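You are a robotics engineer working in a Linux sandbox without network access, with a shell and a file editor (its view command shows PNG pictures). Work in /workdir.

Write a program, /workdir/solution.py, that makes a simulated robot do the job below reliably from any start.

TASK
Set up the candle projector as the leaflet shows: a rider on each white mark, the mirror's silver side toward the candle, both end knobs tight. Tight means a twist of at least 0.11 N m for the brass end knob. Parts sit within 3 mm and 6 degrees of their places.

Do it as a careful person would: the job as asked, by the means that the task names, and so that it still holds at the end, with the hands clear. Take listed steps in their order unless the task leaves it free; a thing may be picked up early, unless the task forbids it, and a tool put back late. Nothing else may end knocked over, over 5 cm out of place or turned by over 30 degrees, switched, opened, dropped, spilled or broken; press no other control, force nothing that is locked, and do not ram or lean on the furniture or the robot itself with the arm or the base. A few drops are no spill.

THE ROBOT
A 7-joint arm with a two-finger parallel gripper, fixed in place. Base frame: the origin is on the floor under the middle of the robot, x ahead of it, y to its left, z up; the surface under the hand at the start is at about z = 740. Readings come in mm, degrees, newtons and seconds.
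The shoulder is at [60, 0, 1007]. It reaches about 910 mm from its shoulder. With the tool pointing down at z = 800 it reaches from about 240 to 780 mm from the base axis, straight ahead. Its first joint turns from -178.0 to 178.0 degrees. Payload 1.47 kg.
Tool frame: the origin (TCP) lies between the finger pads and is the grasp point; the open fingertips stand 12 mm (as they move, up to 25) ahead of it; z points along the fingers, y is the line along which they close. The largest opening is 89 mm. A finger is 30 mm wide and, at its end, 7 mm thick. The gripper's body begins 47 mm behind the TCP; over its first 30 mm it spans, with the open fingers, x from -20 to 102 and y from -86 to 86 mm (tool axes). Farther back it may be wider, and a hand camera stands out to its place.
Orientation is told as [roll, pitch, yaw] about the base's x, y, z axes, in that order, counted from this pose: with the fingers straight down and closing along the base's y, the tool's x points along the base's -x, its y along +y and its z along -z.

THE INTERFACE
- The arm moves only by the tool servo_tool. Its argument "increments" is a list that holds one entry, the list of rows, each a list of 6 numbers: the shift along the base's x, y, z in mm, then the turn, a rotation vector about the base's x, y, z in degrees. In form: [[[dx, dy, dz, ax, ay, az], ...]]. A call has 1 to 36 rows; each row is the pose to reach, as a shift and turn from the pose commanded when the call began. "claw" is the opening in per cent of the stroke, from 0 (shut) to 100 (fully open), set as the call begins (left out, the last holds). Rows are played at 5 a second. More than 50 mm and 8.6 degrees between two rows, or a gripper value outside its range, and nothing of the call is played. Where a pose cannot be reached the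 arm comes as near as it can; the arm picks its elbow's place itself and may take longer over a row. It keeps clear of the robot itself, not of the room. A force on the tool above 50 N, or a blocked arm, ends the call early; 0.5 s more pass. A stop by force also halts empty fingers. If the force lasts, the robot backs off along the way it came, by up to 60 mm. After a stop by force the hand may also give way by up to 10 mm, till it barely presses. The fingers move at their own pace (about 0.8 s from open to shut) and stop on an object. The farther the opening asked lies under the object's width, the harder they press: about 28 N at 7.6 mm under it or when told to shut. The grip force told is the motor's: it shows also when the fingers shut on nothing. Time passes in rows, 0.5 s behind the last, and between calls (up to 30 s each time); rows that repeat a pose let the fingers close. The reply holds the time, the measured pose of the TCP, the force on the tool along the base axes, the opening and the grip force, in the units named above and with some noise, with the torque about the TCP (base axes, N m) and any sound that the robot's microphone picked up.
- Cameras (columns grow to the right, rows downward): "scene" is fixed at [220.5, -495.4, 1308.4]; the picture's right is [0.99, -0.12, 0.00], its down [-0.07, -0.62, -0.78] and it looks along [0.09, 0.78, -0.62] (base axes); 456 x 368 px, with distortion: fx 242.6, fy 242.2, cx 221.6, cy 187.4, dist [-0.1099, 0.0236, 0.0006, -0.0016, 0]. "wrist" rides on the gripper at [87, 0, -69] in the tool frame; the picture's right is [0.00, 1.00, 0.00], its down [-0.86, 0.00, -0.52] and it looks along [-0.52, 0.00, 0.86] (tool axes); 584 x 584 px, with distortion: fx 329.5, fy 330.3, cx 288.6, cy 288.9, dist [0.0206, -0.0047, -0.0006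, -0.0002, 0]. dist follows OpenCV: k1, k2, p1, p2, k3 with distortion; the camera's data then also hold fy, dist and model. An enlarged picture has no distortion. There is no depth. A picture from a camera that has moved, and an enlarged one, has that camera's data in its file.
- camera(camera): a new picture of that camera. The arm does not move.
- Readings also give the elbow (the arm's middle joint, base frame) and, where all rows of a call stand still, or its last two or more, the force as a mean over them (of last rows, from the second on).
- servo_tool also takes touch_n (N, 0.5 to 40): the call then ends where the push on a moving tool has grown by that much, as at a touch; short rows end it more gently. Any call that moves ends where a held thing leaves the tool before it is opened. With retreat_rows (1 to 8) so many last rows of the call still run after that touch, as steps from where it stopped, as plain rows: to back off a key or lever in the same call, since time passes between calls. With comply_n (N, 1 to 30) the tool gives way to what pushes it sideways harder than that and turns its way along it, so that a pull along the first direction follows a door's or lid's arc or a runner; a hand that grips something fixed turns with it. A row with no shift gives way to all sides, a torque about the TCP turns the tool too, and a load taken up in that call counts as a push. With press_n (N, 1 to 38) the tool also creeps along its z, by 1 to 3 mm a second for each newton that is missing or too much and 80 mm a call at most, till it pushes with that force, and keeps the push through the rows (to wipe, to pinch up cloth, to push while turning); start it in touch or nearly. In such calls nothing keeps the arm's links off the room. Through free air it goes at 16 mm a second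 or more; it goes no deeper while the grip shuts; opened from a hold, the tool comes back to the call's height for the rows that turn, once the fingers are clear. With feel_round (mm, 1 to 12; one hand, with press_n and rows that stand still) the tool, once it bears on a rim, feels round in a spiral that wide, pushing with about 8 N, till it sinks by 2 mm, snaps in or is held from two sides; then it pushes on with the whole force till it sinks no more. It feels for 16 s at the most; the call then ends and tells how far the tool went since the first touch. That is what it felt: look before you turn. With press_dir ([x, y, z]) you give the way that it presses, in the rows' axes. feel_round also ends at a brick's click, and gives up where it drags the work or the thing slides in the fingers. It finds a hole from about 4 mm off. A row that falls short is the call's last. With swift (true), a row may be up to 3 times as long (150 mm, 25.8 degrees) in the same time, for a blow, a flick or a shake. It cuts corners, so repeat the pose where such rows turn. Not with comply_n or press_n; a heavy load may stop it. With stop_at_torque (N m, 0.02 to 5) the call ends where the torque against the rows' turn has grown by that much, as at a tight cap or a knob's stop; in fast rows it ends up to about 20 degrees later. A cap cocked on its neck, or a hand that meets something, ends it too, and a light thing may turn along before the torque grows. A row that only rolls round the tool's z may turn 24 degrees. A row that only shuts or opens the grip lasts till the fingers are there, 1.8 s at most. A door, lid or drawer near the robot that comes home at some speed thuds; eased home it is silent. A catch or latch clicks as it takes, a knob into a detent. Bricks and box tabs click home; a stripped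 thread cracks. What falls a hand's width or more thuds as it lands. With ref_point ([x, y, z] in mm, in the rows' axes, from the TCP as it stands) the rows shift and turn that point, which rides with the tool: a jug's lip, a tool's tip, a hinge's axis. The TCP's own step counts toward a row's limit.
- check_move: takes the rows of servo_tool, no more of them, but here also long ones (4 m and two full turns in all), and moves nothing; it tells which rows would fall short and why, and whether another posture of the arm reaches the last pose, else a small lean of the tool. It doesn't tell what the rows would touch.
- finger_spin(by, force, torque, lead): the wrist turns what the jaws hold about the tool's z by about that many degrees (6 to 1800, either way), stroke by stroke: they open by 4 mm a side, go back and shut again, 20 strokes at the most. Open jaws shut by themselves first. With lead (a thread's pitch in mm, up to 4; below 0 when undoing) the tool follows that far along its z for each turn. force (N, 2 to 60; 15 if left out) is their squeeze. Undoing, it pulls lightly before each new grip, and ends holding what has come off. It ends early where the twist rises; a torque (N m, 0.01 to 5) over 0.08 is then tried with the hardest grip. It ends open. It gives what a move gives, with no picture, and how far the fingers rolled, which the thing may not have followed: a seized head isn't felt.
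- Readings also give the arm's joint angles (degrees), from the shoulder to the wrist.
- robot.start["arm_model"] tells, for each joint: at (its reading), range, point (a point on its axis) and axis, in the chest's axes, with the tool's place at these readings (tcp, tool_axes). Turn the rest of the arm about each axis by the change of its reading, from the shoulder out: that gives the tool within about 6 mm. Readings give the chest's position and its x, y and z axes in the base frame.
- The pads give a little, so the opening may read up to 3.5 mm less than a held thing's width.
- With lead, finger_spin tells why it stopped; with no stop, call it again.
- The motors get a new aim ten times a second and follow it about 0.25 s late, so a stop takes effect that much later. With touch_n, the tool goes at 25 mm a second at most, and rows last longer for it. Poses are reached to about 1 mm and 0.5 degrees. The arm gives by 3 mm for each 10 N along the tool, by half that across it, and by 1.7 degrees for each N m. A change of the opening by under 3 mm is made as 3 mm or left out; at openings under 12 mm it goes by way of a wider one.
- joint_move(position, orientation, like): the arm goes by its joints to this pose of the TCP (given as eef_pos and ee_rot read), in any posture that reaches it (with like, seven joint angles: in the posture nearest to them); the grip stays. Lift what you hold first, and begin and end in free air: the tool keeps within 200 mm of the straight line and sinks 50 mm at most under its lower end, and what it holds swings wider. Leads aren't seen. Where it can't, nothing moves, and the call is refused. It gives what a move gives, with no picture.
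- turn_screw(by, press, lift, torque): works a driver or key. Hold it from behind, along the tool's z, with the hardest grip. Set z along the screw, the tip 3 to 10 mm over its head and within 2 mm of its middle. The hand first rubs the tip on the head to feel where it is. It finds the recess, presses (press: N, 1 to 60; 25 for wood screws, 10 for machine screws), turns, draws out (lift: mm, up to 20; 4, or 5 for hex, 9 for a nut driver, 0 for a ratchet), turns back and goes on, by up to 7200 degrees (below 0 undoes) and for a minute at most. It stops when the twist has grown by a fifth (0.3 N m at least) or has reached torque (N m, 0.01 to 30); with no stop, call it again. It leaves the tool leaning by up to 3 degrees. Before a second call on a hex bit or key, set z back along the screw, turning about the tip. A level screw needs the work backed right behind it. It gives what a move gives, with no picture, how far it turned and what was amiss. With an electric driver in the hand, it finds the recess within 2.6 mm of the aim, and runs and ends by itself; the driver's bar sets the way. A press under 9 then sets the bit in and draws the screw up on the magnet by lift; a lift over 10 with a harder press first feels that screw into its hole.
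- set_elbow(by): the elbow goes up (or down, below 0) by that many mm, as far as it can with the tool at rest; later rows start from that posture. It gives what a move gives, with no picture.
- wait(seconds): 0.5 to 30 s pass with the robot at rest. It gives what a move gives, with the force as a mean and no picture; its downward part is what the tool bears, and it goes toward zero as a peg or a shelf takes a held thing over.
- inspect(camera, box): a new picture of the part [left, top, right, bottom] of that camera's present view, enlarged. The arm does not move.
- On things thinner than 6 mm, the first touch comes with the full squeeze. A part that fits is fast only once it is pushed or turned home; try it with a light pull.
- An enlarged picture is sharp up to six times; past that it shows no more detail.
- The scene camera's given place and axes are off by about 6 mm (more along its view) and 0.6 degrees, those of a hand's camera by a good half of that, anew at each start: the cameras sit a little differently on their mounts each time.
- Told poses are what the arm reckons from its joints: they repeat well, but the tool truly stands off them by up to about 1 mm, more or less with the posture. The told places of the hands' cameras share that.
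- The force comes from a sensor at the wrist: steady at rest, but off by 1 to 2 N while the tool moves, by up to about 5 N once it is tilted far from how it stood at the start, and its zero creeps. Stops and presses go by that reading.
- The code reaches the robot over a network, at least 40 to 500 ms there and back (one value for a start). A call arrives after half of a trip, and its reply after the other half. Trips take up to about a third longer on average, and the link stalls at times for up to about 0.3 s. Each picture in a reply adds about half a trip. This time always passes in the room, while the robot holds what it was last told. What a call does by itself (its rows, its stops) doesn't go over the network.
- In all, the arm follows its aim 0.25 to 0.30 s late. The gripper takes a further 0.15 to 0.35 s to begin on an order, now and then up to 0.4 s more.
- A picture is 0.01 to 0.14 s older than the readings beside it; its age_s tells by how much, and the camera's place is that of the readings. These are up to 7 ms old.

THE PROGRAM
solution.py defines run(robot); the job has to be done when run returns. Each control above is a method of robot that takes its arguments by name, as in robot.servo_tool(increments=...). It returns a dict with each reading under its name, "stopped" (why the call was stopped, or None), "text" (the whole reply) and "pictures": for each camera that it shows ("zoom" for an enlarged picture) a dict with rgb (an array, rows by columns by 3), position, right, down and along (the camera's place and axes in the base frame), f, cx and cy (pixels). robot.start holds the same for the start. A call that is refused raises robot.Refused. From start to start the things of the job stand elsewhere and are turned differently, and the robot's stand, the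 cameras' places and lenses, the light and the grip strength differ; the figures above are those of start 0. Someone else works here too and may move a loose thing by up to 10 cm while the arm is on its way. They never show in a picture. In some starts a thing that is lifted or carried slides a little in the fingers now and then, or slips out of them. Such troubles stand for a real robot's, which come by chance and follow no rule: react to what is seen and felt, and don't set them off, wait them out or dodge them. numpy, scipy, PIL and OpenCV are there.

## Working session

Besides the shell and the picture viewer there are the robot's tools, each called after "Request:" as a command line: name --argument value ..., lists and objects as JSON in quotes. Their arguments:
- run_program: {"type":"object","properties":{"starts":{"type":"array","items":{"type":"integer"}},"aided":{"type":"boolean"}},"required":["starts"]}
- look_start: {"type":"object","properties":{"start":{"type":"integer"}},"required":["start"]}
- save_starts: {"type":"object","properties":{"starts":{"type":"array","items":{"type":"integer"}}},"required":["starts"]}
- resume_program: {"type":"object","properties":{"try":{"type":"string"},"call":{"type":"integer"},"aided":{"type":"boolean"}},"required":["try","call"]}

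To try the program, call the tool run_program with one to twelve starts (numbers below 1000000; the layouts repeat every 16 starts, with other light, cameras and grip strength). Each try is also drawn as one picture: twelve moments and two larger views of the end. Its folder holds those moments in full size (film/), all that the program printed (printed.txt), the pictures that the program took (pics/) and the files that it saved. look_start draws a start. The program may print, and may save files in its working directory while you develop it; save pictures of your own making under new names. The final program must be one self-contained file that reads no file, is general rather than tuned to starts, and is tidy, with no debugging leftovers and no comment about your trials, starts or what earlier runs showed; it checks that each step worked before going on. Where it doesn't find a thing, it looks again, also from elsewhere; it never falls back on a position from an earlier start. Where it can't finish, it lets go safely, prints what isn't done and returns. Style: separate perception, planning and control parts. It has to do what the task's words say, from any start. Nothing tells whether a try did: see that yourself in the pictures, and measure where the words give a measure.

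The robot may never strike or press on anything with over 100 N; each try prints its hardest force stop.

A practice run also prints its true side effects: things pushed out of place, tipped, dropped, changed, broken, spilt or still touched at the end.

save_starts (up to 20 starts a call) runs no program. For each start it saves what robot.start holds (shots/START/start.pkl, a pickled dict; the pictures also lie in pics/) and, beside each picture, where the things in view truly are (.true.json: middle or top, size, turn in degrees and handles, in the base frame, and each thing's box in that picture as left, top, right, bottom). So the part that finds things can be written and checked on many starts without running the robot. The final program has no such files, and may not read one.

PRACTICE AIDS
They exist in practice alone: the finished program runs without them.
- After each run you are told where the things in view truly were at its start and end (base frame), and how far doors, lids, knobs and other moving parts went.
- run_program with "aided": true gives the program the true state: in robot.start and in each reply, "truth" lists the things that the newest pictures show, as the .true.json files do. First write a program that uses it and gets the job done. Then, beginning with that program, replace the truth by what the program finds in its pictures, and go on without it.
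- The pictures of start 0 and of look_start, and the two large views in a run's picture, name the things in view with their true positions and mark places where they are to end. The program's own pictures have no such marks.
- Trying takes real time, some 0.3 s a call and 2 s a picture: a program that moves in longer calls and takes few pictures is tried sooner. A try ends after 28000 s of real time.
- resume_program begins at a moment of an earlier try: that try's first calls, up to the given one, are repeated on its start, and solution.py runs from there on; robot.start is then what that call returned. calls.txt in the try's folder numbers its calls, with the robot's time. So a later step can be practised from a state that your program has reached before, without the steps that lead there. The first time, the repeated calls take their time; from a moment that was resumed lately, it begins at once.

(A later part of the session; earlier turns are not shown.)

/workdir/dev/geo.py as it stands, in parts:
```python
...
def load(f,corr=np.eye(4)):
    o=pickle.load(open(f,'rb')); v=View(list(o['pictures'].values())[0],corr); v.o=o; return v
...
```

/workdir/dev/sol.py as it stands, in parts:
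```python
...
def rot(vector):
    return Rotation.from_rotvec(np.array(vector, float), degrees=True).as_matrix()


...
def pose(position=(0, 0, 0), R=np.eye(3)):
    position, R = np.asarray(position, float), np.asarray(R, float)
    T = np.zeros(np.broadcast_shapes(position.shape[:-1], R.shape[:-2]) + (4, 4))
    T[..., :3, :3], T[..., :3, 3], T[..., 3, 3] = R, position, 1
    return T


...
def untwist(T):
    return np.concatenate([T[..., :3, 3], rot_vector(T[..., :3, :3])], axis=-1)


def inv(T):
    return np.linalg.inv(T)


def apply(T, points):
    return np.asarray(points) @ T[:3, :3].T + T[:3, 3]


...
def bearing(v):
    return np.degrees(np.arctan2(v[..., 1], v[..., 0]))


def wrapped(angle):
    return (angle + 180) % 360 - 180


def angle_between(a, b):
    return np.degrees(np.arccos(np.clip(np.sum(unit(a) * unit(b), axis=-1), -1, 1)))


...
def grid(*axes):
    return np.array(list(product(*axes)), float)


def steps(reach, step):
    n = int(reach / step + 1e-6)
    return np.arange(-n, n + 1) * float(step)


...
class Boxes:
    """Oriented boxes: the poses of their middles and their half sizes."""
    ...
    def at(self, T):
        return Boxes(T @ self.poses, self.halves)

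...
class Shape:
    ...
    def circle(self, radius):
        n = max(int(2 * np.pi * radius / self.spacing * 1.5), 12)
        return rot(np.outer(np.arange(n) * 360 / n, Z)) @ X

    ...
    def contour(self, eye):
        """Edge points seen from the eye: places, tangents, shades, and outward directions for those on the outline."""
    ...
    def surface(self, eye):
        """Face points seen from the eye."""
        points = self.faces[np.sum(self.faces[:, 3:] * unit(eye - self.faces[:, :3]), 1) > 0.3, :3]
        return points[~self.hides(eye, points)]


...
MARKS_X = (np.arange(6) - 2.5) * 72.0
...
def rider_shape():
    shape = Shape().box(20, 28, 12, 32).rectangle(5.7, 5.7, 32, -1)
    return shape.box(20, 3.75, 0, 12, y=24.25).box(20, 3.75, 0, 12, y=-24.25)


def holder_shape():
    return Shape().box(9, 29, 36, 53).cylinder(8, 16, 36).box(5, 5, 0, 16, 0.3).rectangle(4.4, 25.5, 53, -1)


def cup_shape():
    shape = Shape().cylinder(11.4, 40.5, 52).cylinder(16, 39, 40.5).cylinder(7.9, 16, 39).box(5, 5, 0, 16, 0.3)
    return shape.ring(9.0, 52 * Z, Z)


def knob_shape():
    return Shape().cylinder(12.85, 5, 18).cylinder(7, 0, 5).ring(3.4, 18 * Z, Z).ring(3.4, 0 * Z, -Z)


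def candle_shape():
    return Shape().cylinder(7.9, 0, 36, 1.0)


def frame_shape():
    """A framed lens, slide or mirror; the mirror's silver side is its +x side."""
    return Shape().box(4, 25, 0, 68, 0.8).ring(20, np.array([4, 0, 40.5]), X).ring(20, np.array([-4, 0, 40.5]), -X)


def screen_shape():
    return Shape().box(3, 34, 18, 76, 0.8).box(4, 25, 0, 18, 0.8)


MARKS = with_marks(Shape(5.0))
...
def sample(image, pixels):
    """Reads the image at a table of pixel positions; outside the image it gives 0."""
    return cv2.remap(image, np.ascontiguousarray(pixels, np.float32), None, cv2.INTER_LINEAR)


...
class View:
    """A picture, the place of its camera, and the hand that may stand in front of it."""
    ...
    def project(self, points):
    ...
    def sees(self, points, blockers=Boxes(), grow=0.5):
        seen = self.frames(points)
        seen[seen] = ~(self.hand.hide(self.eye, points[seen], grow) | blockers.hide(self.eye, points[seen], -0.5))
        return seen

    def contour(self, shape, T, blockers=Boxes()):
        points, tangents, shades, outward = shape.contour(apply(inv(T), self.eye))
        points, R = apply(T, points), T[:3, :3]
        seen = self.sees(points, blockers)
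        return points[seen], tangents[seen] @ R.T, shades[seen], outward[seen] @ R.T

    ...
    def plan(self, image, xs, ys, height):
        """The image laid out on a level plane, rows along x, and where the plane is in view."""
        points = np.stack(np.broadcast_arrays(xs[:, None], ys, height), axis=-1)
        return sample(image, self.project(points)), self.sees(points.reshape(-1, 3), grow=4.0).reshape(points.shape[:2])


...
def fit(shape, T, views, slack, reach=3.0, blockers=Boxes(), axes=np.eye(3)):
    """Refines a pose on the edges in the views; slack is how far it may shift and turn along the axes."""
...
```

```bash
cd /workdir; cat runs/013_start1/log.txt | cut -c1-250
```

```text
first 0.3 [-0.  0.  0. -0.  0.  0. -0.]
cal 0.7 [-2.  0.  2. -0. -1. -0.  1.]
[ 1.71  2.5  -2.47  0.01 -0.21  0.17] [610.54 247.4  739.68   0.03   0.02 -90.07] 1.0
cal 0.7 [ 1. -0. -2.  0.  1. -0. -1.]
[ 2.01  2.25 -3.38 -0.05 -0.28  0.15] [610.64 247.57 740.3    0.08   0.08 -90.06] 1.0
cal 0.6 [ 3.  0. -4.  0.  2. -1. -1.]
[ 1.98  2.35 -3.27 -0.05 -0.24  0.03] [610.58 247.47 740.23   0.12   0.12 -89.95] 1.0
   elbow [ 20.   1. -24.  -0.   9.   3.  -6.] [ 20.   2. -24.  -1.   9.   3.  -6.] time: 33.6 time: 34.6 None ['out of reach, approached as far as the arm can: row 1']
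cal 0.5 [ 20.   1. -24.  -1.   9.   3.  -6.]
[ 0.41 -0.55 -3.65 -0.63 -0.19  0.37] [609.92 248.12 739.95   0.07   0.07 -90.19] 1.0
   elbow [ 22.   2. -26.  -1.  13.   1.  -8.] [ 22.   2. -26.  -1.  13.   1.  -8.] time: 38.5 time: 39.5 None ['out of reach, approached as far as the arm can: row 1']
cal 0.5 [ 22.   2. -26.  -1.  13.   1.  -8.]
[ 0.51 -0.87 -3.32 -0.64 -0.24  0.47] [610.1  248.27 739.71   0.08   0.07 -90.3 ] 1.0
   elbow [ 18.   3. -30.   1.  20.  -4. -10.] [ 14.   2. -23.   1.  15.  -3.  -8.] time: 43.5 time: 44.7 None ['out of reach, approached as far as the arm can: row 1']
cal 0.7 [ 14.   2. -23.   1.  15.  -3.  -8.]
[ 0.44 -0.43 -3.64 -0.62 -0.19  0.33] [609.88 248.12 740.22   0.08   0.07 -90.16] 0.9925925925925926
   elbow [-13.   2.  22.  -1. -15.   2.   6.] [-13.   2.  22.  -1. -15.   2.   6.] time: 56.8 time: 57.8 None ['out of reach, approached as far as the arm can: row 1']
leaflet 0.7 [-13.   2.  22.  -1. -15.   2.   6.]
survey 0.9 [-3. -0.  3.  0. -1. -0.  1.]
   elbow [-12.  -0.  12.   0.  -1.  -1.   1.] [-12.  -0.  12.   0.  -1.  -1.   1.] time: 66.5 time: 67.6 None ['out of reach, approached as far as the arm can: row 1']
survey 0.3 [-12.  -0.  12.   0.  -1.  -1.   1.]
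   elbow [-20.   2.  25.   0.  -9.  -1.   6.] [-20.   2.  25.   0.  -8.  -1.   6.] time: 71.5 time: 72.5 None ['out of reach, approached as far as the arm can: row 1']
survey 0.6 [-20.   2.  25.   0.  -8.  -1.   6.]
   elbow [-16.   2.  25.   0. -16.  -1.   8.] [-6.  0.  9.  0. -6. -1.  3.] time: 76.3 time: 77.6 None ['out of reach, approached as far as the arm can: row 1']
survey 0.5 [-6.  0.  9.  0. -6. -1.  3.]
survey 0.4 [-2. -0.  3.  0. -3. -0.  1.]
survey 0.2 [-3.  0.  4.  0. -3. -0.  1.]
survey 1.4 [-5.  0.  5. -0. -1.  0.  0.]
   elbow [ 13.  -1. -12.   1.  -5.  -2.   4.] [ 13.  -1. -11.   0.  -5.  -2.   5.] time: 93.7 time: 94.7 None ['out of reach, approached as far as the arm can: row 1']
survey 0.6 [ 13.  -1. -11.   0.  -5.  -2.   5.]
   elbow [ 39.  -6. -34.   0. -14.  -1.  15.] [ 30.  -3. -26.   0. -10.  -2.  11.] time: 98.8 time: 100.0 None ['out of reach, approached as far as the arm can: row 1']
survey 0.7 [ 30.  -3. -26.   0. -10.  -2.  11.]
   elbow [ 53.  -4. -49.  -0.  -9.  -1.   8.] [ 53.  -5. -49.   0.  -9.  -1.   8.] time: 104.5 time: 105.6 None ['out of reach, approached as far as the arm can: row 1']
survey 0.8 [ 53.  -4. -49.   0.  -9.  -1.   8.]
```

Request:
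run_program --starts '[14,15,16,21]'

```text
start 14: the program ran to its end; ended at 100 s after 66 calls; force stops 0; side effects: none; picture: runs/014_start14/film.png
truly, at the start (base frame, mm): optical rail middle [394.0, 597.0, 762.0], turned -46.0 degrees; rail rider middle [23.0, 798.0, 780.0], turned -45.0 degrees; rail rider middle [73.0, 749.0, 780.0], turned -45.0 degrees; rail rider middle [122.0, 699.0, 780.0], turned -45.0 degrees; rail rider middle [172.0, 650.0, 780.0], turned -45.0 degrees; rail rider middle [221.0, 600.0, 780.0], turned -45.0 degrees; rail rider middle [271.0, 551.0, 780.0], turned -45.0 degrees; brass candle holder middle [111.0, 520.0, 766.0], turned -53.0 degrees; beeswax stub middle [206.0, 421.0, 761.0], turned 79.0 degrees; slotted holder middle [212.0, 357.0, 749.0], turned 22.0 degrees; blue-backed mirror middle [523.0, 301.0, 781.0], turned -45.0 degrees; slotted holder middle [330.0, 299.0, 766.0], turned -109.0 degrees; green-framed condenser middle [353.0, 471.0, 781.0], turned -45.0 degrees; slotted holder middle [430.0, 151.0, 766.0], turned 150.0 degrees; arrow transparency middle [580.0, 245.0, 781.0], turned -45.0 degrees; slotted holder middle [406.0, 222.0, 766.0], turned -104.0 degrees
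truly, at the end (base frame, mm): optical rail middle [394.0, 597.0, 762.0], turned -46.0 degrees; rail rider middle [23.0, 798.0, 780.0], turned -45.0 degrees; rail rider middle [73.0, 749.0, 780.0], turned -45.0 degrees; rail rider middle [122.0, 699.0, 780.0], turned -45.0 degrees; rail rider middle [172.0, 650.0, 780.0], turned -45.0 degrees; rail rider middle [221.0, 600.0, 780.0], turned -45.0 degrees; rail rider middle [271.0, 551.0, 780.0], turned -45.0 degrees; brass candle holder middle [111.0, 520.0, 766.0], turned -53.0 degrees; beeswax stub middle [206.0, 421.0, 761.0], turned 79.0 degrees; slotted holder middle [212.0, 357.0, 749.0], turned 22.0 degrees; blue-backed mirror middle [523.0, 301.0, 781.0], turned -45.0 degrees; slotted holder middle [330.0, 299.0, 766.0], turned -109.0 degrees; green-framed condenser middle [353.0, 471.0, 781.0], turned -45.0 degrees; slotted holder middle [430.0, 151.0, 766.0], turned 150.0 degrees; arrow transparency middle [580.0, 245.0, 781.0], turned -45.0 degrees; slotted holder middle [406.0, 222.0, 766.0], turned -104.0 degrees
[391.92 596.52 741.41   0.01   0.   -45.28] 1.0

start 15: the program ran to its end; ended at 126 s after 68 calls; force stops 0; side effects: none; picture: runs/014_start15/film.png
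truly, at the start (base frame, mm): optical rail middle [651.0, 151.0, 762.0], turned -89.0 degrees; rail rider middle [482.0, 556.0, 780.0], turned -87.0 degrees; rail rider middle [485.0, 486.0, 780.0], turned -87.0 degrees; rail rider middle [488.0, 416.0, 780.0], turned -87.0 degrees; rail rider middle [491.0, 346.0, 780.0], turned -87.0 degrees; rail rider middle [494.0, 277.0, 780.0], turned -87.0 degrees; rail rider middle [497.0, 207.0, 780.0], turned -87.0 degrees; brass candle holder middle [405.0, 318.0, 774.0], turned -87.0 degrees; beeswax stub middle [442.0, 146.0, 761.0], turned 164.0 degrees; slotted holder middle [393.0, 94.0, 766.0], turned 107.0 degrees; blue-backed mirror middle [533.0, -157.0, 781.0], turned -90.0 degrees; slotted holder middle [447.0, 3.0, 774.0], turned -90.0 degrees; green-framed condenser middle [533.0, 83.0, 781.0], turned -90.0 degrees; slotted holder middle [374.0, -71.0, 766.0], turned -25.0 degrees; arrow transparency middle [533.0, -237.0, 781.0], turned -90.0 degrees; slotted holder middle [360.0, -170.0, 766.0], turned -71.0 degrees
truly, at the end (base frame, mm): optical rail middle [651.0, 151.0, 762.0], turned -89.0 degrees; rail rider middle [482.0, 556.0, 780.0], turned -87.0 degrees; rail rider middle [485.0, 486.0, 780.0], turned -87.0 degrees; rail rider middle [488.0, 416.0, 780.0], turned -87.0 degrees; rail rider middle [491.0, 346.0, 780.0], turned -87.0 degrees; rail rider middle [494.0, 277.0, 780.0], turned -87.0 degrees; rail rider middle [497.0, 207.0, 780.0], turned -87.0 degrees; brass candle holder middle [405.0, 318.0, 774.0], turned -87.0 degrees; beeswax stub middle [442.0, 146.0, 761.0], turned 164.0 degrees; slotted holder middle [393.0, 94.0, 766.0], turned 107.0 degrees; blue-backed mirror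 middle [533.0, -157.0, 781.0], turned -90.0 degrees; slotted holder middle [447.0, 3.0, 774.0], turned -90.0 degrees; green-framed condenser middle [533.0, 83.0, 781.0], turned -90.0 degrees; slotted holder middle [374.0, -71.0, 766.0], turned -25.0 degrees; arrow transparency middle [533.0, -237.0, 781.0], turned -90.0 degrees; slotted holder middle [360.0, -170.0, 766.0], turned -71.0 degrees
[650.49 150.42 740.6    0.03  -0.02 -88.87] 1.0

start 16: the program ran to its end; ended at 105 s after 70 calls; force stops 0; side effects: none; picture: runs/014_start16/film.png
truly, at the start (base frame, mm): optical rail middle [608.0, 134.0, 762.0], turned -90.0 degrees; rail rider middle [481.0, 498.0, 780.0], turned -90.0 degrees; rail rider middle [481.0, 428.0, 780.0], turned -90.0 degrees; rail rider middle [481.0, 358.0, 780.0], turned -90.0 degrees; rail rider middle [481.0, 288.0, 780.0], turned -90.0 degrees; rail rider middle [481.0, 218.0, 780.0], turned -90.0 degrees; rail rider middle [481.0, 148.0, 780.0], turned -90.0 degrees; brass candle holder middle [394.0, 263.0, 774.0], turned -90.0 degrees; beeswax stub middle [367.0, 105.0, 761.0], turned 80.0 degrees; slotted holder middle [333.0, 6.0, 766.0], turned -29.0 degrees; blue-backed mirror middle [483.0, -207.0, 781.0], turned -90.0 degrees; slotted holder middle [397.0, -47.0, 774.0], turned -90.0 degrees; green-framed condenser middle [483.0, 33.0, 781.0], turned -90.0 degrees; slotted holder middle [314.0, -108.0, 766.0], turned 98.0 degrees; arrow transparency middle [483.0, -287.0, 781.0], turned -90.0 degrees; slotted holder middle [397.0, -207.0, 774.0], turned -90.0 degrees
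truly, at the end (base frame, mm): optical rail middle [608.0, 134.0, 762.0], turned -90.0 degrees; rail rider middle [481.0, 498.0, 780.0], turned -90.0 degrees; rail rider middle [481.0, 428.0, 780.0], turned -90.0 degrees; blue-backed mirror middle [483.0, -207.0, 781.0], turned -90.0 degrees; slotted holder middle [314.0, -108.0, 766.0], turned 98.0 degrees; arrow transparency middle [483.0, -287.0, 781.0], turned -90.0 degrees; slotted holder middle [397.0, -207.0, 774.0], turned -90.0 degrees; slotted holder middle [343.0, -263.0, 766.0], turned -30.0 degrees; plate rack middle [440.0, -127.0, 752.0], turned -90.0 degrees
[608.55 134.16 740.43   0.04   0.03 -90.12] 1.0

start 21: the program ran to its end; ended at 106 s after 72 calls; force stops 0; side effects: none; picture: runs/014_start21/film.png
truly, at the start (base frame, mm): optical rail middle [608.0, 121.0, 762.0], turned -92.0 degrees; rail rider middle [473.0, 531.0, 780.0], turned -95.0 degrees; rail rider middle [467.0, 461.0, 780.0], turned -95.0 degrees; rail rider middle [461.0, 391.0, 780.0], turned -95.0 degrees; rail rider middle [455.0, 322.0, 780.0], turned -95.0 degrees; rail rider middle [450.0, 252.0, 780.0], turned -95.0 degrees; rail rider middle [444.0, 182.0, 780.0], turned -95.0 degrees; brass candle holder middle [367.0, 304.0, 774.0], turned -95.0 degrees; beeswax stub middle [359.0, 214.0, 768.0], turned -95.0 degrees; slotted holder middle [332.0, 102.0, 766.0], turned 61.0 degrees; blue-backed mirror middle [483.0, -157.0, 781.0], turned -90.0 degrees; slotted holder middle [397.0, 3.0, 774.0], turned -90.0 degrees; green-framed condenser middle [483.0, 83.0, 781.0], turned -90.0 degrees; slotted holder middle [310.0, -183.0, 766.0], turned 77.0 degrees; arrow transparency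 middle [483.0, -237.0, 781.0], turned -90.0 degrees; slotted holder middle [307.0, -92.0, 766.0], turned 172.0 degrees
truly, at the end (base frame, mm): optical rail middle [608.0, 121.0, 762.0], turned -92.0 degrees; rail rider middle [473.0, 531.0, 780.0], turned -95.0 degrees; rail rider middle [467.0, 461.0, 780.0], turned -95.0 degrees; rail rider middle [461.0, 391.0, 780.0], turned -95.0 degrees; rail rider middle [455.0, 322.0, 780.0], turned -95.0 degrees; rail rider middle [450.0, 252.0, 780.0], turned -95.0 degrees; rail rider middle [444.0, 182.0, 780.0], turned -95.0 degrees; brass candle holder middle [367.0, 304.0, 774.0], turned -95.0 degrees; slotted holder middle [332.0, 102.0, 766.0], turned 61.0 degrees; slotted holder middle [397.0, 3.0, 774.0], turned -90.0 degrees; green-framed condenser middle [483.0, 83.0, 781.0], turned -90.0 degrees; slotted holder middle [310.0, -183.0, 766.0], turned 77.0 degrees; arrow transparency middle [483.0, -237.0, 781.0], turned -90.0 degrees; red-framed objective middle [483.0, 3.0, 781.0], turned -90.0 degrees; slotted holder middle [578.0, -222.0, 766.0], turned -128.0 degrees; white target middle [483.0, -77.0, 785.0], turned -90.0 degrees
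[607.99 121.23 740.18   0.01  -0.   -91.87] 1.0
```

```bash
cd /workdir; mkdir -p data; for d in runs/013_* runs/014_*; do s=${d##*start}; cp $d/data.pkl data/$s.pkl; done; ls data; python3 - <<'E'
import pickle,cv2,numpy as np
ims=[]
for s in [16,1,2,3,4,21,6,7,8,9,10,11,12,13,14,15]:
    d=pickle.load(open(f'data/{s}.pkl','rb'))
    im=[l for l in d['log'] if l[0]=='leaflet'][0][1]['rgb'][::-1,::-1,::-1]
    ims.append(cv2.resize(im,(480,377),interpolation=cv2.INTER_AREA))
cv2.imwrite('tmp/m.png',np.vstack([np.hstack(ims[i:i+4]) for i in range(0,16,4)]))
E
```

```text
1.pkl
10.pkl
11.pkl
12.pkl
13.pkl
14.pkl
15.pkl
16.pkl
2.pkl
21.pkl
3.pkl
4.pkl
6.pkl
7.pkl
8.pkl
9.pkl
```

View /workdir/tmp/m.png

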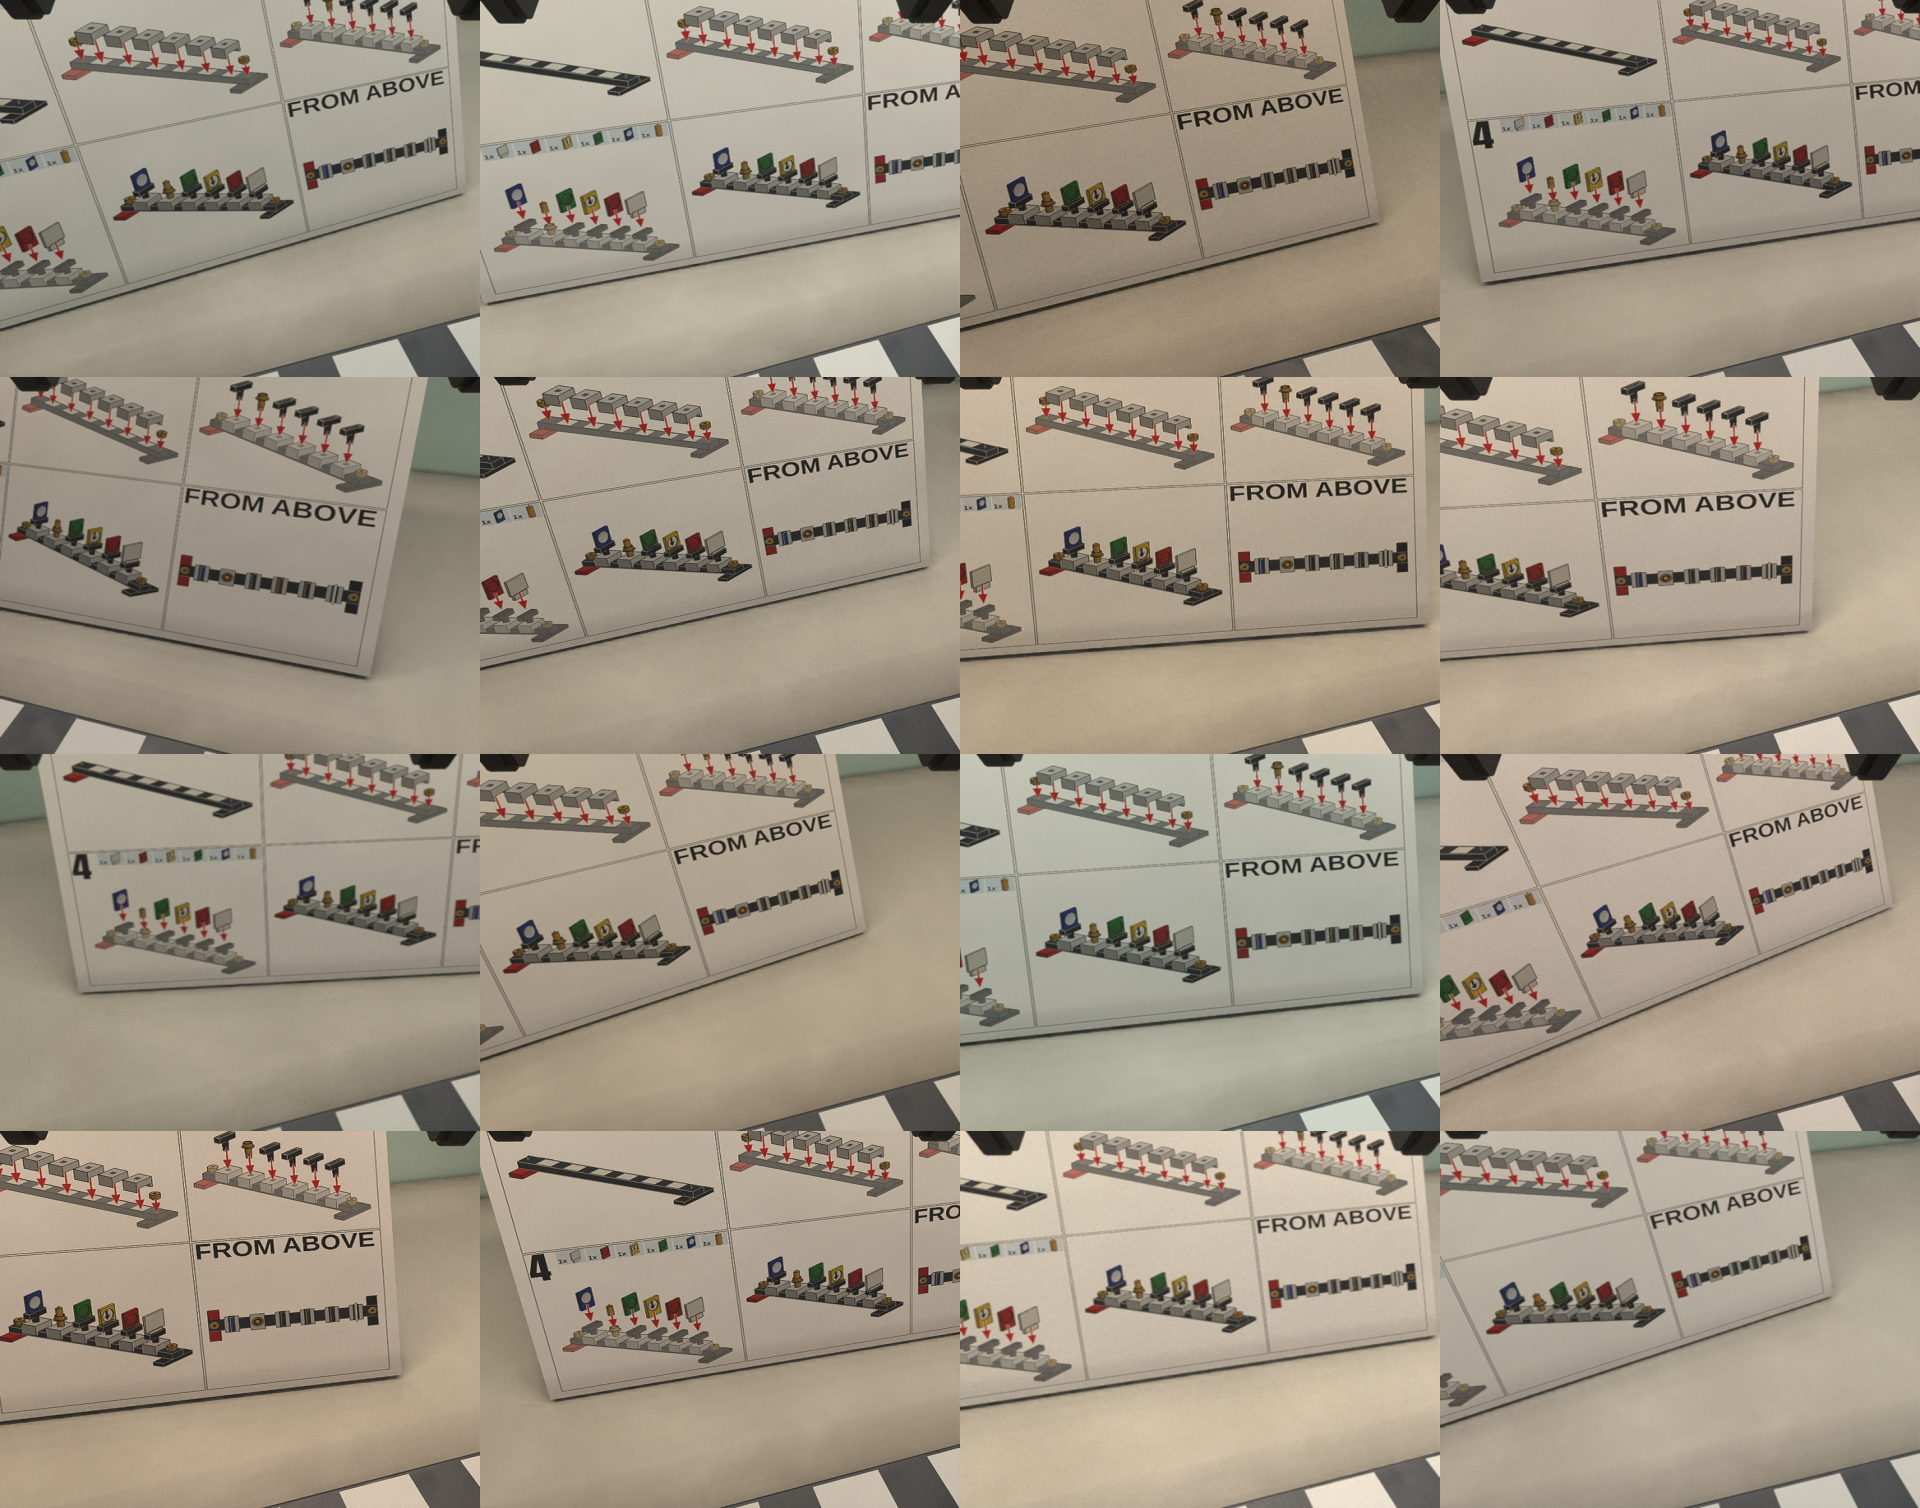

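```bash
cd /workdir; cat > dev/common.py <<'E'
import sys,pickle,json,time
sys.path.insert(0,'/workdir/dev')
from sol import *
np.set_printoptions(suppress=True,precision=2,linewidth=170)
STARTS=[16,1,2,3,4,21,6,7,8,9,10,11,12,13,14,15]
def load(s,tags=('first','cal','survey')):
    d=pickle.load(open(f'/workdir/data/{s}.pkl','rb'))
    vs=[]
    for tag,pic,tool,op in d['log']:
        if tag in tags:
            v=View(pic,tool@d['mount'],tool,op); v.tag=tag; vs.append(v)
    return d,vs
def truth(s):
    out=[]
    for c in ('scene','wrist'):
        d=json.load(open(f'/workdir/shots/{s%16}/pics/000_{c}.true.json')); L=d if isinstance(d,list) else d.get('things',d)
        out+=[t for t in L if 'centre' in t and not any(t['name']==o['name'] and t['centre']==o['centre'] for o in out)]
    return out
def draw(v,items,scale=1,blockers=Boxes()):
    im=cv2.resize(v.rgb[...,::-1],None,fx=scale,fy=scale,interpolation=cv2.INTER_CUBIC)
    for sh,T in items:
        for u in v.project(v.contour(sh,T,blockers)[0]): cv2.circle(im,tuple(((u+.5)*scale*16-8).astype(int)),11,(255,0,255),-1,cv2.LINE_AA,4)
    return im
def save(ims,cols,f='/workdir/tmp/m.png'):
    h=max(i.shape[0] for i in ims);w=max(i.shape[1] for i in ims)
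    M=np.zeros(((len(ims)+cols-1)//cols*h,cols*w,3),np.uint8)
    for k,i in enumerate(ims): M[k//cols*h:k//cols*h+i.shape[0],k%cols*w:k%cols*w+i.shape[1]]=i
    cv2.imwrite(f,M)
E
cat > dev/t2.py <<'E'
from common import *
for s in (14,1,7,16):
    d,vs=load(s)
    print(s,untwist(d['mount']))
    for v in vs:
        if len(v.contour(MARKS,d['rail'])[0])<60: continue
        T,sup=fit(MARKS,d['rail'],[v],(5,5,5,2,2,2))
        print('  ',v.tag,round(bearing(v.tool[:3,0])),round(angle_between(v.tool[:3,2],-Z)),untwist(inv(d['rail']@pose(34*Z))@T@pose(34*Z)),round(sup,2))
d,vs=load(16,('survey',))
xs,ys=np.arange(280,680,1.),np.arange(-400,620,1.)
P=[v.plan(v.smooth,xs,ys,764) for v in vs]
A=np.array([np.where(m[...,None],c,np.nan) for c,m in P]); im=np.nan_to_num(np.nanmedian(A,0)).astype(np.uint8)
cv2.imwrite('/workdir/tmp/m.png',cv2.resize(im[...,::-1],None,fx=1.8,fy=1.8))
E
export OMP_NUM_THREADS=1 OPENBLAS_NUM_THREADS=1; cd dev; python3 t2.py 2>&1 | grep -v -i warn
```

```text
14 [ 86.74   1.36 -73.33 -24.21 -24.67  87.53]
   first 45 20 [-0.06  0.02 -0.09  0.09  0.01  0.02] 1.0
   cal 135 30 [ 0.29 -0.04  0.53 -0.02 -0.22  0.04] 1.0
   cal 135 0 [-0.15  0.09  0.27 -0.06 -0.   -0.03] 1.0
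   cal 135 20 [ 0.08  0.14 -0.02 -0.1  -0.05 -0.13] 1.0
   cal -45 20 [ 0.28 -0.04  0.5  -0.07 -0.03  0.01] 1.0
   cal -45 0 [ 0.1  -0.12 -0.03  0.   -0.01  0.03] 1.0
   cal -30 30 [-0.06  0.17 -0.41  0.19 -0.1  -0.07] 1.0
   survey 135 16 [-0.4  -1.13  0.26  0.31 -0.26 -0.1 ] 1.0
   survey 165 16 [ 0.14 -0.34  0.15  0.5  -0.02  0.02] 1.0
   survey 135 16 [ 0.27  0.08 -0.04  0.4   0.12  0.09] 1.0
1 [ 89.32  -1.19 -71.96 -24.74 -24.98  87.84]
   first 0 20 [-0.27  0.05  0.23  0.05 -0.11 -0.06] 1.0
   cal 89 30 [-0.03 -0.15 -1.38 -0.07 -0.42 -0.04] 1.0
   cal 90 0 [ 0.27  0.11 -1.02 -0.05 -0.36 -0.05] 1.0
   cal 89 20 [ 0.07  0.26 -0.64  0.18 -0.25  0.01] 1.0
   cal -90 20 [-0.17 -0.18 -0.38 -0.16  0.01  0.07] 1.0
   cal -91 0 [-0.34 -0.07  0.13 -0.12  0.02  0.01] 1.0
   cal -91 30 [ 0.12  0.1  -0.04  0.03  0.01  0.  ] 1.0
   survey 105 16 [ 0.87  0.63 -1.19  0.28 -0.25 -0.09] 1.0
   survey 134 16 [ 0.49 -0.26 -0.4   0.48 -0.23 -0.13] 1.0
   survey 120 16 [-0.12 -1.66  0.44  0.29 -0.17 -0.06] 1.0
   survey 105 16 [ 0.24 -1.53  0.84 -0.09 -0.19 -0.08] 1.0
   survey 105 16 [ 0.54 -0.69  0.06 -0.12 -0.24 -0.13] 1.0
7 [ 84.56  -0.61 -69.26 -24.54 -24.52  87.59]
   first 0 20 [-0.05  0.01 -0.15  0.07 -0.03  0.03] 1.0
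   cal 89 30 [ 0.04 -0.12  0.22 -0.02  0.   -0.03] 1.0
   cal 90 0 [ 0.02  0.22 -0.14 -0.01 -0.05 -0.08] 1.0
   cal 89 20 [-0.06  0.24  0.16  0.01  0.01 -0.08] 1.0
   cal -90 20 [ 0.02 -0.19  0.15 -0.09  0.07  0.02] 1.0
   cal -90 0 [ 0.07  0.19 -0.16 -0.04  0.02  0.03] 1.0
   cal -91 30 [-0.03  0.01  0.08 -0.02  0.06 -0.03] 1.0
   survey 120 16 [ 0.19 -0.22 -0.02  0.2  -0.12 -0.09] 1.0
   survey 120 16 [-0.07 -0.14  0.09  0.26  0.05  0.  ] 1.0
   survey 135 16 [ 0.06 -0.02  0.39  0.2   0.08  0.06] 1.0
   survey 90 16 [ 0.06  0.1   0.88  0.21 -0.06 -0.02] 1.0
   survey 135 16 [ 0.15 -0.25  0.22  0.    0.04 -0.02] 1.0
   survey 135 16 [-0.32 -0.33 -0.1  -0.05 -0.19 -0.27] 1.0
16 [ 83.3    0.63 -65.31 -24.72 -24.37  87.51]
   first 0 20 [-0.25 -0.05  0.23  0.09 -0.19 -0.07] 1.0
   cal 90 30 [-0.06  0.19 -0.25  0.03 -0.17 -0.16] 1.0
   cal 90 0 [ 0.04  0.26  0.01  0.01 -0.01 -0.08] 1.0
   cal 90 20 [-0.01 -0.06  0.16  0.04  0.1   0.04] 1.0
   cal -90 20 [-0.13  0.13 -0.03 -0.06  0.03  0.05] 1.0
   cal -90 0 [-0.02 -0.08 -0.19 -0.09 -0.    0.05] 1.0
   cal -90 30 [ 0.03 -0.12  0.18 -0.12  0.08 -0.04] 1.0
   survey 120 16 [ 0.29  0.48  0.73  0.41 -0.07 -0.12] 1.0
   survey 120 16 [-0.05 -0.29  0.29  0.51  0.04 -0.1 ] 1.0
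   survey 150 16 [-0.56 -1.15 -0.5   0.29  0.27 -0.03] 1.0
   survey 90 16 [-0.53 -1.77  0.59  0.37 -0.08 -0.06] 1.0
   survey 120 16 [ 0.02 -1.54  0.73  0.07  0.13 -0.12] 1.0
   survey 105 16 [ 0.74  0.17  1.13  0.07 -0.13 -0.29] 1.0
```

View /workdir/tmp/m.png

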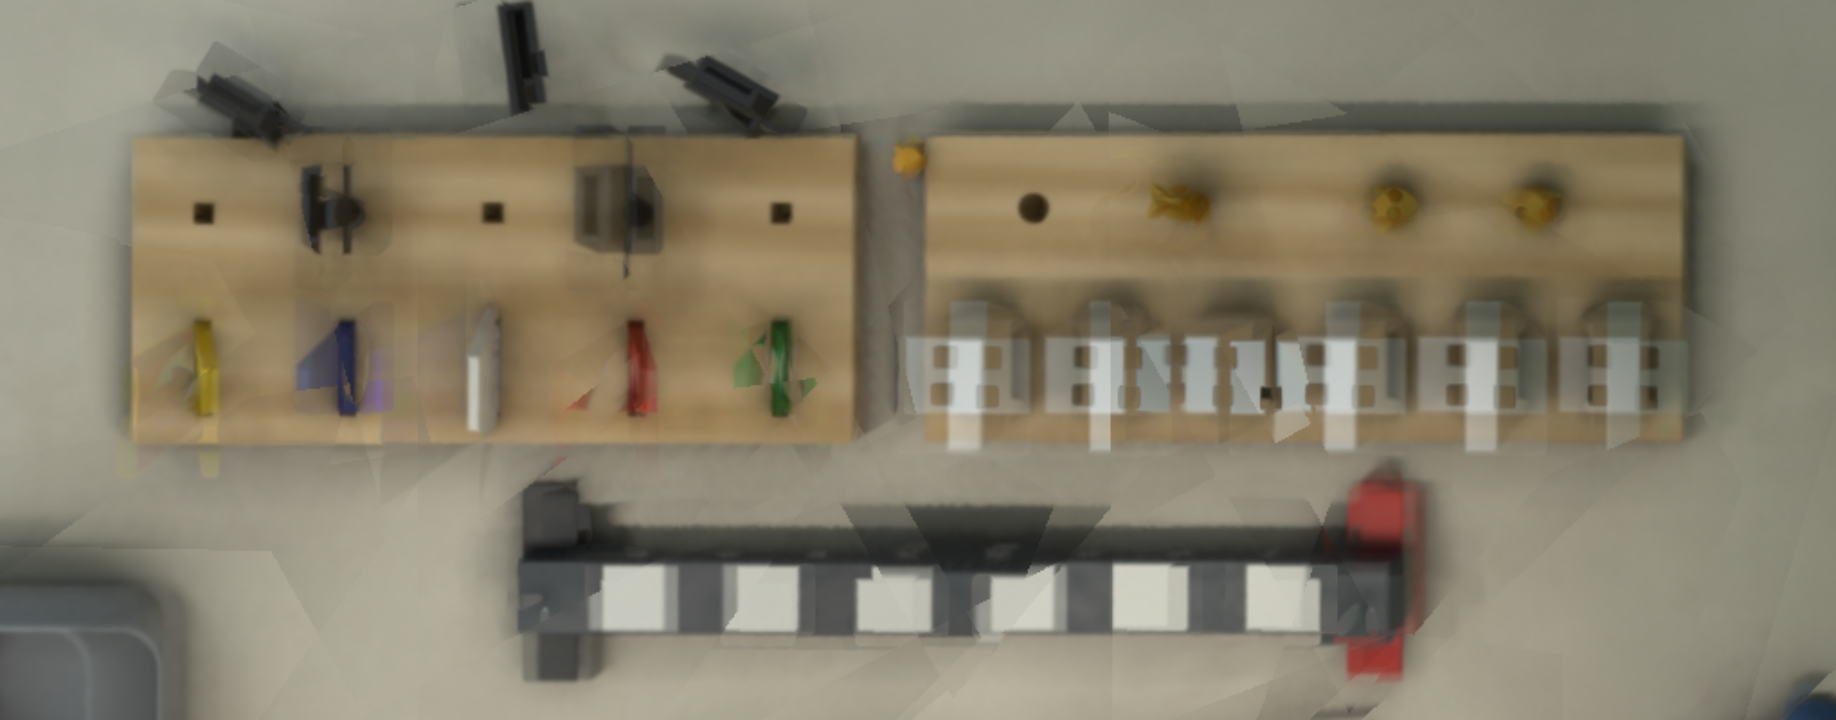

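```bash
cd /workdir; cat > dev/t3.py <<'E'
from common import *
SH={'rail rider':rider_shape(),'brass candle holder':cup_shape(),'beeswax stub':candle_shape(),'slotted holder':holder_shape(),'blue-backed mirror':frame_shape(),'green-framed condenser':frame_shape(),'arrow transparency':frame_shape(),'red':frame_shape(),'screen':screen_shape(),'knob':knob_shape()}
def truths(s):
    L=truth(s); out=[]
    for t in L:
        if t['name'] in SH and abs(t.get('tilt',0))<5: out.append((t['name'],pose([*t['centre'][:2],t['foot_top_z'][0]],rot(Z*t['yaw']))))
    g=[T for n,T in out if n.startswith('green')][0]; r=[T for n,T in out if n=='rail rider'][0]
    out+=[('red',g@pose([80,0,0])),('screen',g@pose([160,0,0])),('knob',r@pose([45,-87,0])),('knob',r@pose([125,-87,0]))]
    return out,g@pose([160,-43,-7]),r@pose([175,-41,-24])
if __name__=='__main__':
    C={}
    for s in STARTS:
        d,vs=load(s); things,tb,ta=truths(s)
        marks=apply(d['rail'],grid(MARKS_X,(-8,8),(34,)))
        W=[np.median(sample(v.smooth,v.project(marks[v.sees(marks)])[None])[0],0) for v in vs if v.sees(marks).sum()>2]
        w=np.median(W,0); print(s,w,np.array(W)[:,1].round(0),round(vs[8].grain,2))
        blk=Boxes()
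        for n,T in things: blk=blk+SH[n].boxes.at(T)
        for v in vs:
            if v.tag!='survey': continue
            def add(n,P):
                P=P[v.sees(P,blk,5)]
                if len(P): C.setdefault(n,[]).append(sample(v.smooth,v.project(P)[None])[0]/w)
            for n,T in things:
                P=SH[n].surface(apply(inv(T),v.eye))
                if n=='rail rider': P=P[(P[:,2]>31)&(abs(P[:,0])>9)&(abs(P[:,0])<17)&(abs(P[:,1])<24)]
                P=apply(T,P); add(n,P[P[:,2]>768])
            for t in (ta,tb): add('wood',apply(t,grid(steps(190,10),steps(75,10),(24,))))
            add('table',apply(d['rail'],grid(steps(200,10),(-60,-40,40,60),(0,))))
            add('rail',apply(d['rail'],grid(MARKS_X+36,(-8,8),(34,))))
    for n in C:
        c=np.vstack(C[n]); hsv=cv2.cvtColor(c[None].astype(np.float32),cv2.COLOR_RGB2HSV)[0]; hsv[:,0]=wrapped(hsv[:,0]-90)+90
        print(f'{n:24s}',*[np.percentile(hsv[:,k],[5,20,50,80,95]) for k in range(3)])
E
export OMP_NUM_THREADS=1 OPENBLAS_NUM_THREADS=1; cd dev; python3 t3.py 2>&1 | grep -v -i warn
```

```text
16 [204.37 203.9  190.74] [222. 223. 204. 208. 213. 203. 200. 193. 199. 215. 207. 200. 196.] 0.89
1 [230.18 229.35 215.43] [246. 236. 214. 232. 224. 217. 236. 223. 246. 227. 238. 221.] 0.92
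2 [191.22 177.48 157.09] [185. 181. 177. 192. 177. 173. 176. 178. 187. 171.] 1.58
3 [220.45 214.36 199.51] [241. 219. 217. 236. 215. 223. 212. 213. 211. 202. 200. 208.] 1.06
4 [213.94 208.21 194.14] [210. 197. 189. 209. 168. 192. 197. 226. 234. 205. 207. 212. 229. 238.] 1.01
21 [204.62 198.67 183.72] [203. 190. 187. 219. 189. 193. 201. 199. 200. 203. 203. 185. 192.] 1.32
6 [220.08 206.91 185.31] [226. 211. 207. 185. 207. 204. 214. 207. 207. 203. 221.] 1.46
7 [250.64 238.82 220.9 ] [239. 243. 227. 229. 227. 225. 224. 248. 228. 250. 248. 254. 254.] 1.44
8 [201.9  197.62 180.82] [211. 198. 194. 200. 193. 199. 193. 194. 202. 192. 194. 225. 198.] 1.3
9 [214.22 202.5  181.45] [216. 205. 193. 193. 188. 198. 192. 202. 211. 221. 203. 216.] 0.81
10 [231.55 239.55 225.08] [254. 238. 253. 223. 240. 236. 255. 235. 250. 242. 232.] 0.9
11 [230.97 216.11 198.82] [238. 209. 203. 197. 216. 205. 194. 231. 218. 221. 222.] 1.42
12 [209.33 193.54 173.38] [194. 189. 186. 208. 193. 177. 201. 196. 191. 224. 204. 186.] 1.18
13 [216.77 205.92 188.55] [214. 196. 204. 209. 191. 198. 189. 222. 206. 225. 197. 206. 218.] 1.08
14 [225.74 216.53 198.61] [244. 211. 212. 226. 209. 218. 217. 216. 213. 234. 221.] 1.56
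15 [212.36 209.32 198.13] [219. 215. 182. 210. 195. 219. 192. 213. 209. 209. 197. 202.] 1.0
blue-backed mirror       [226.44 227.59 231.2  236.42 246.07] [0.24 0.43 0.52 0.64 0.68] [0.31 0.38 0.51 0.7  0.76]
arrow transparency       [44.95 46.15 48.11 50.05 50.77] [0.59 0.65 0.78 0.83 0.88] [0.48 0.58 0.74 0.93 1.  ]
slotted holder           [-20.95  31.97 119.58 222.79 243.43] [0.02 0.05 0.1  0.2  0.33] [0.03 0.08 0.17 0.23 0.28]
wood                     [33.15 34.5  35.64 36.81 39.69] [0.28 0.3  0.33 0.37 0.41] [0.39 0.56 0.67 0.75 0.8 ]
green-framed condenser   [ 84.49 101.04 113.59 126.31 129.17] [0.36 0.4  0.53 0.56 0.61] [0.27 0.33 0.43 0.61 0.67]
red                      [ 0.94  2.02  7.52 10.5  14.08] [0.53 0.57 0.72 0.77 0.8 ] [0.37 0.46 0.6  0.78 0.85]
screen                   [-14.82  27.32  30.62  58.98 238.82] [0.   0.01 0.11 0.15 0.17] [0.52 0.59 0.68 0.93 1.  ]
table                    [30.24 32.17 33.84 35.64 38.32] [0.08 0.09 0.1  0.11 0.12] [0.67 0.72 0.77 0.85 0.92]
rail                     [216.01 220.57 227.86 236.88 247.94] [0.04 0.05 0.06 0.09 0.11] [0.39 0.42 0.46 0.5  0.53]
rail rider               [166.12 194.32 218.18 225.4  232.41] [0.02 0.04 0.06 0.09 0.12] [0.6  0.67 0.86 1.19 1.3 ]
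beeswax stub             [37.24 38.04 38.81 39.51 39.97] [0.44 0.56 0.65 0.72 0.77] [0.51 0.62 0.7  0.76 0.8 ]
brass candle holder      [36.92 38.27 40.33 42.04 43.73] [0.53 0.62 0.69 0.84 0.91] [0.36 0.41 0.5  0.61 0.73]
knob                     [35.57 36.99 41.57 44.48 47.5 ] [0.53 0.61 0.66 0.71 0.8 ] [0.39 0.45 0.51 0.63 0.73]
```

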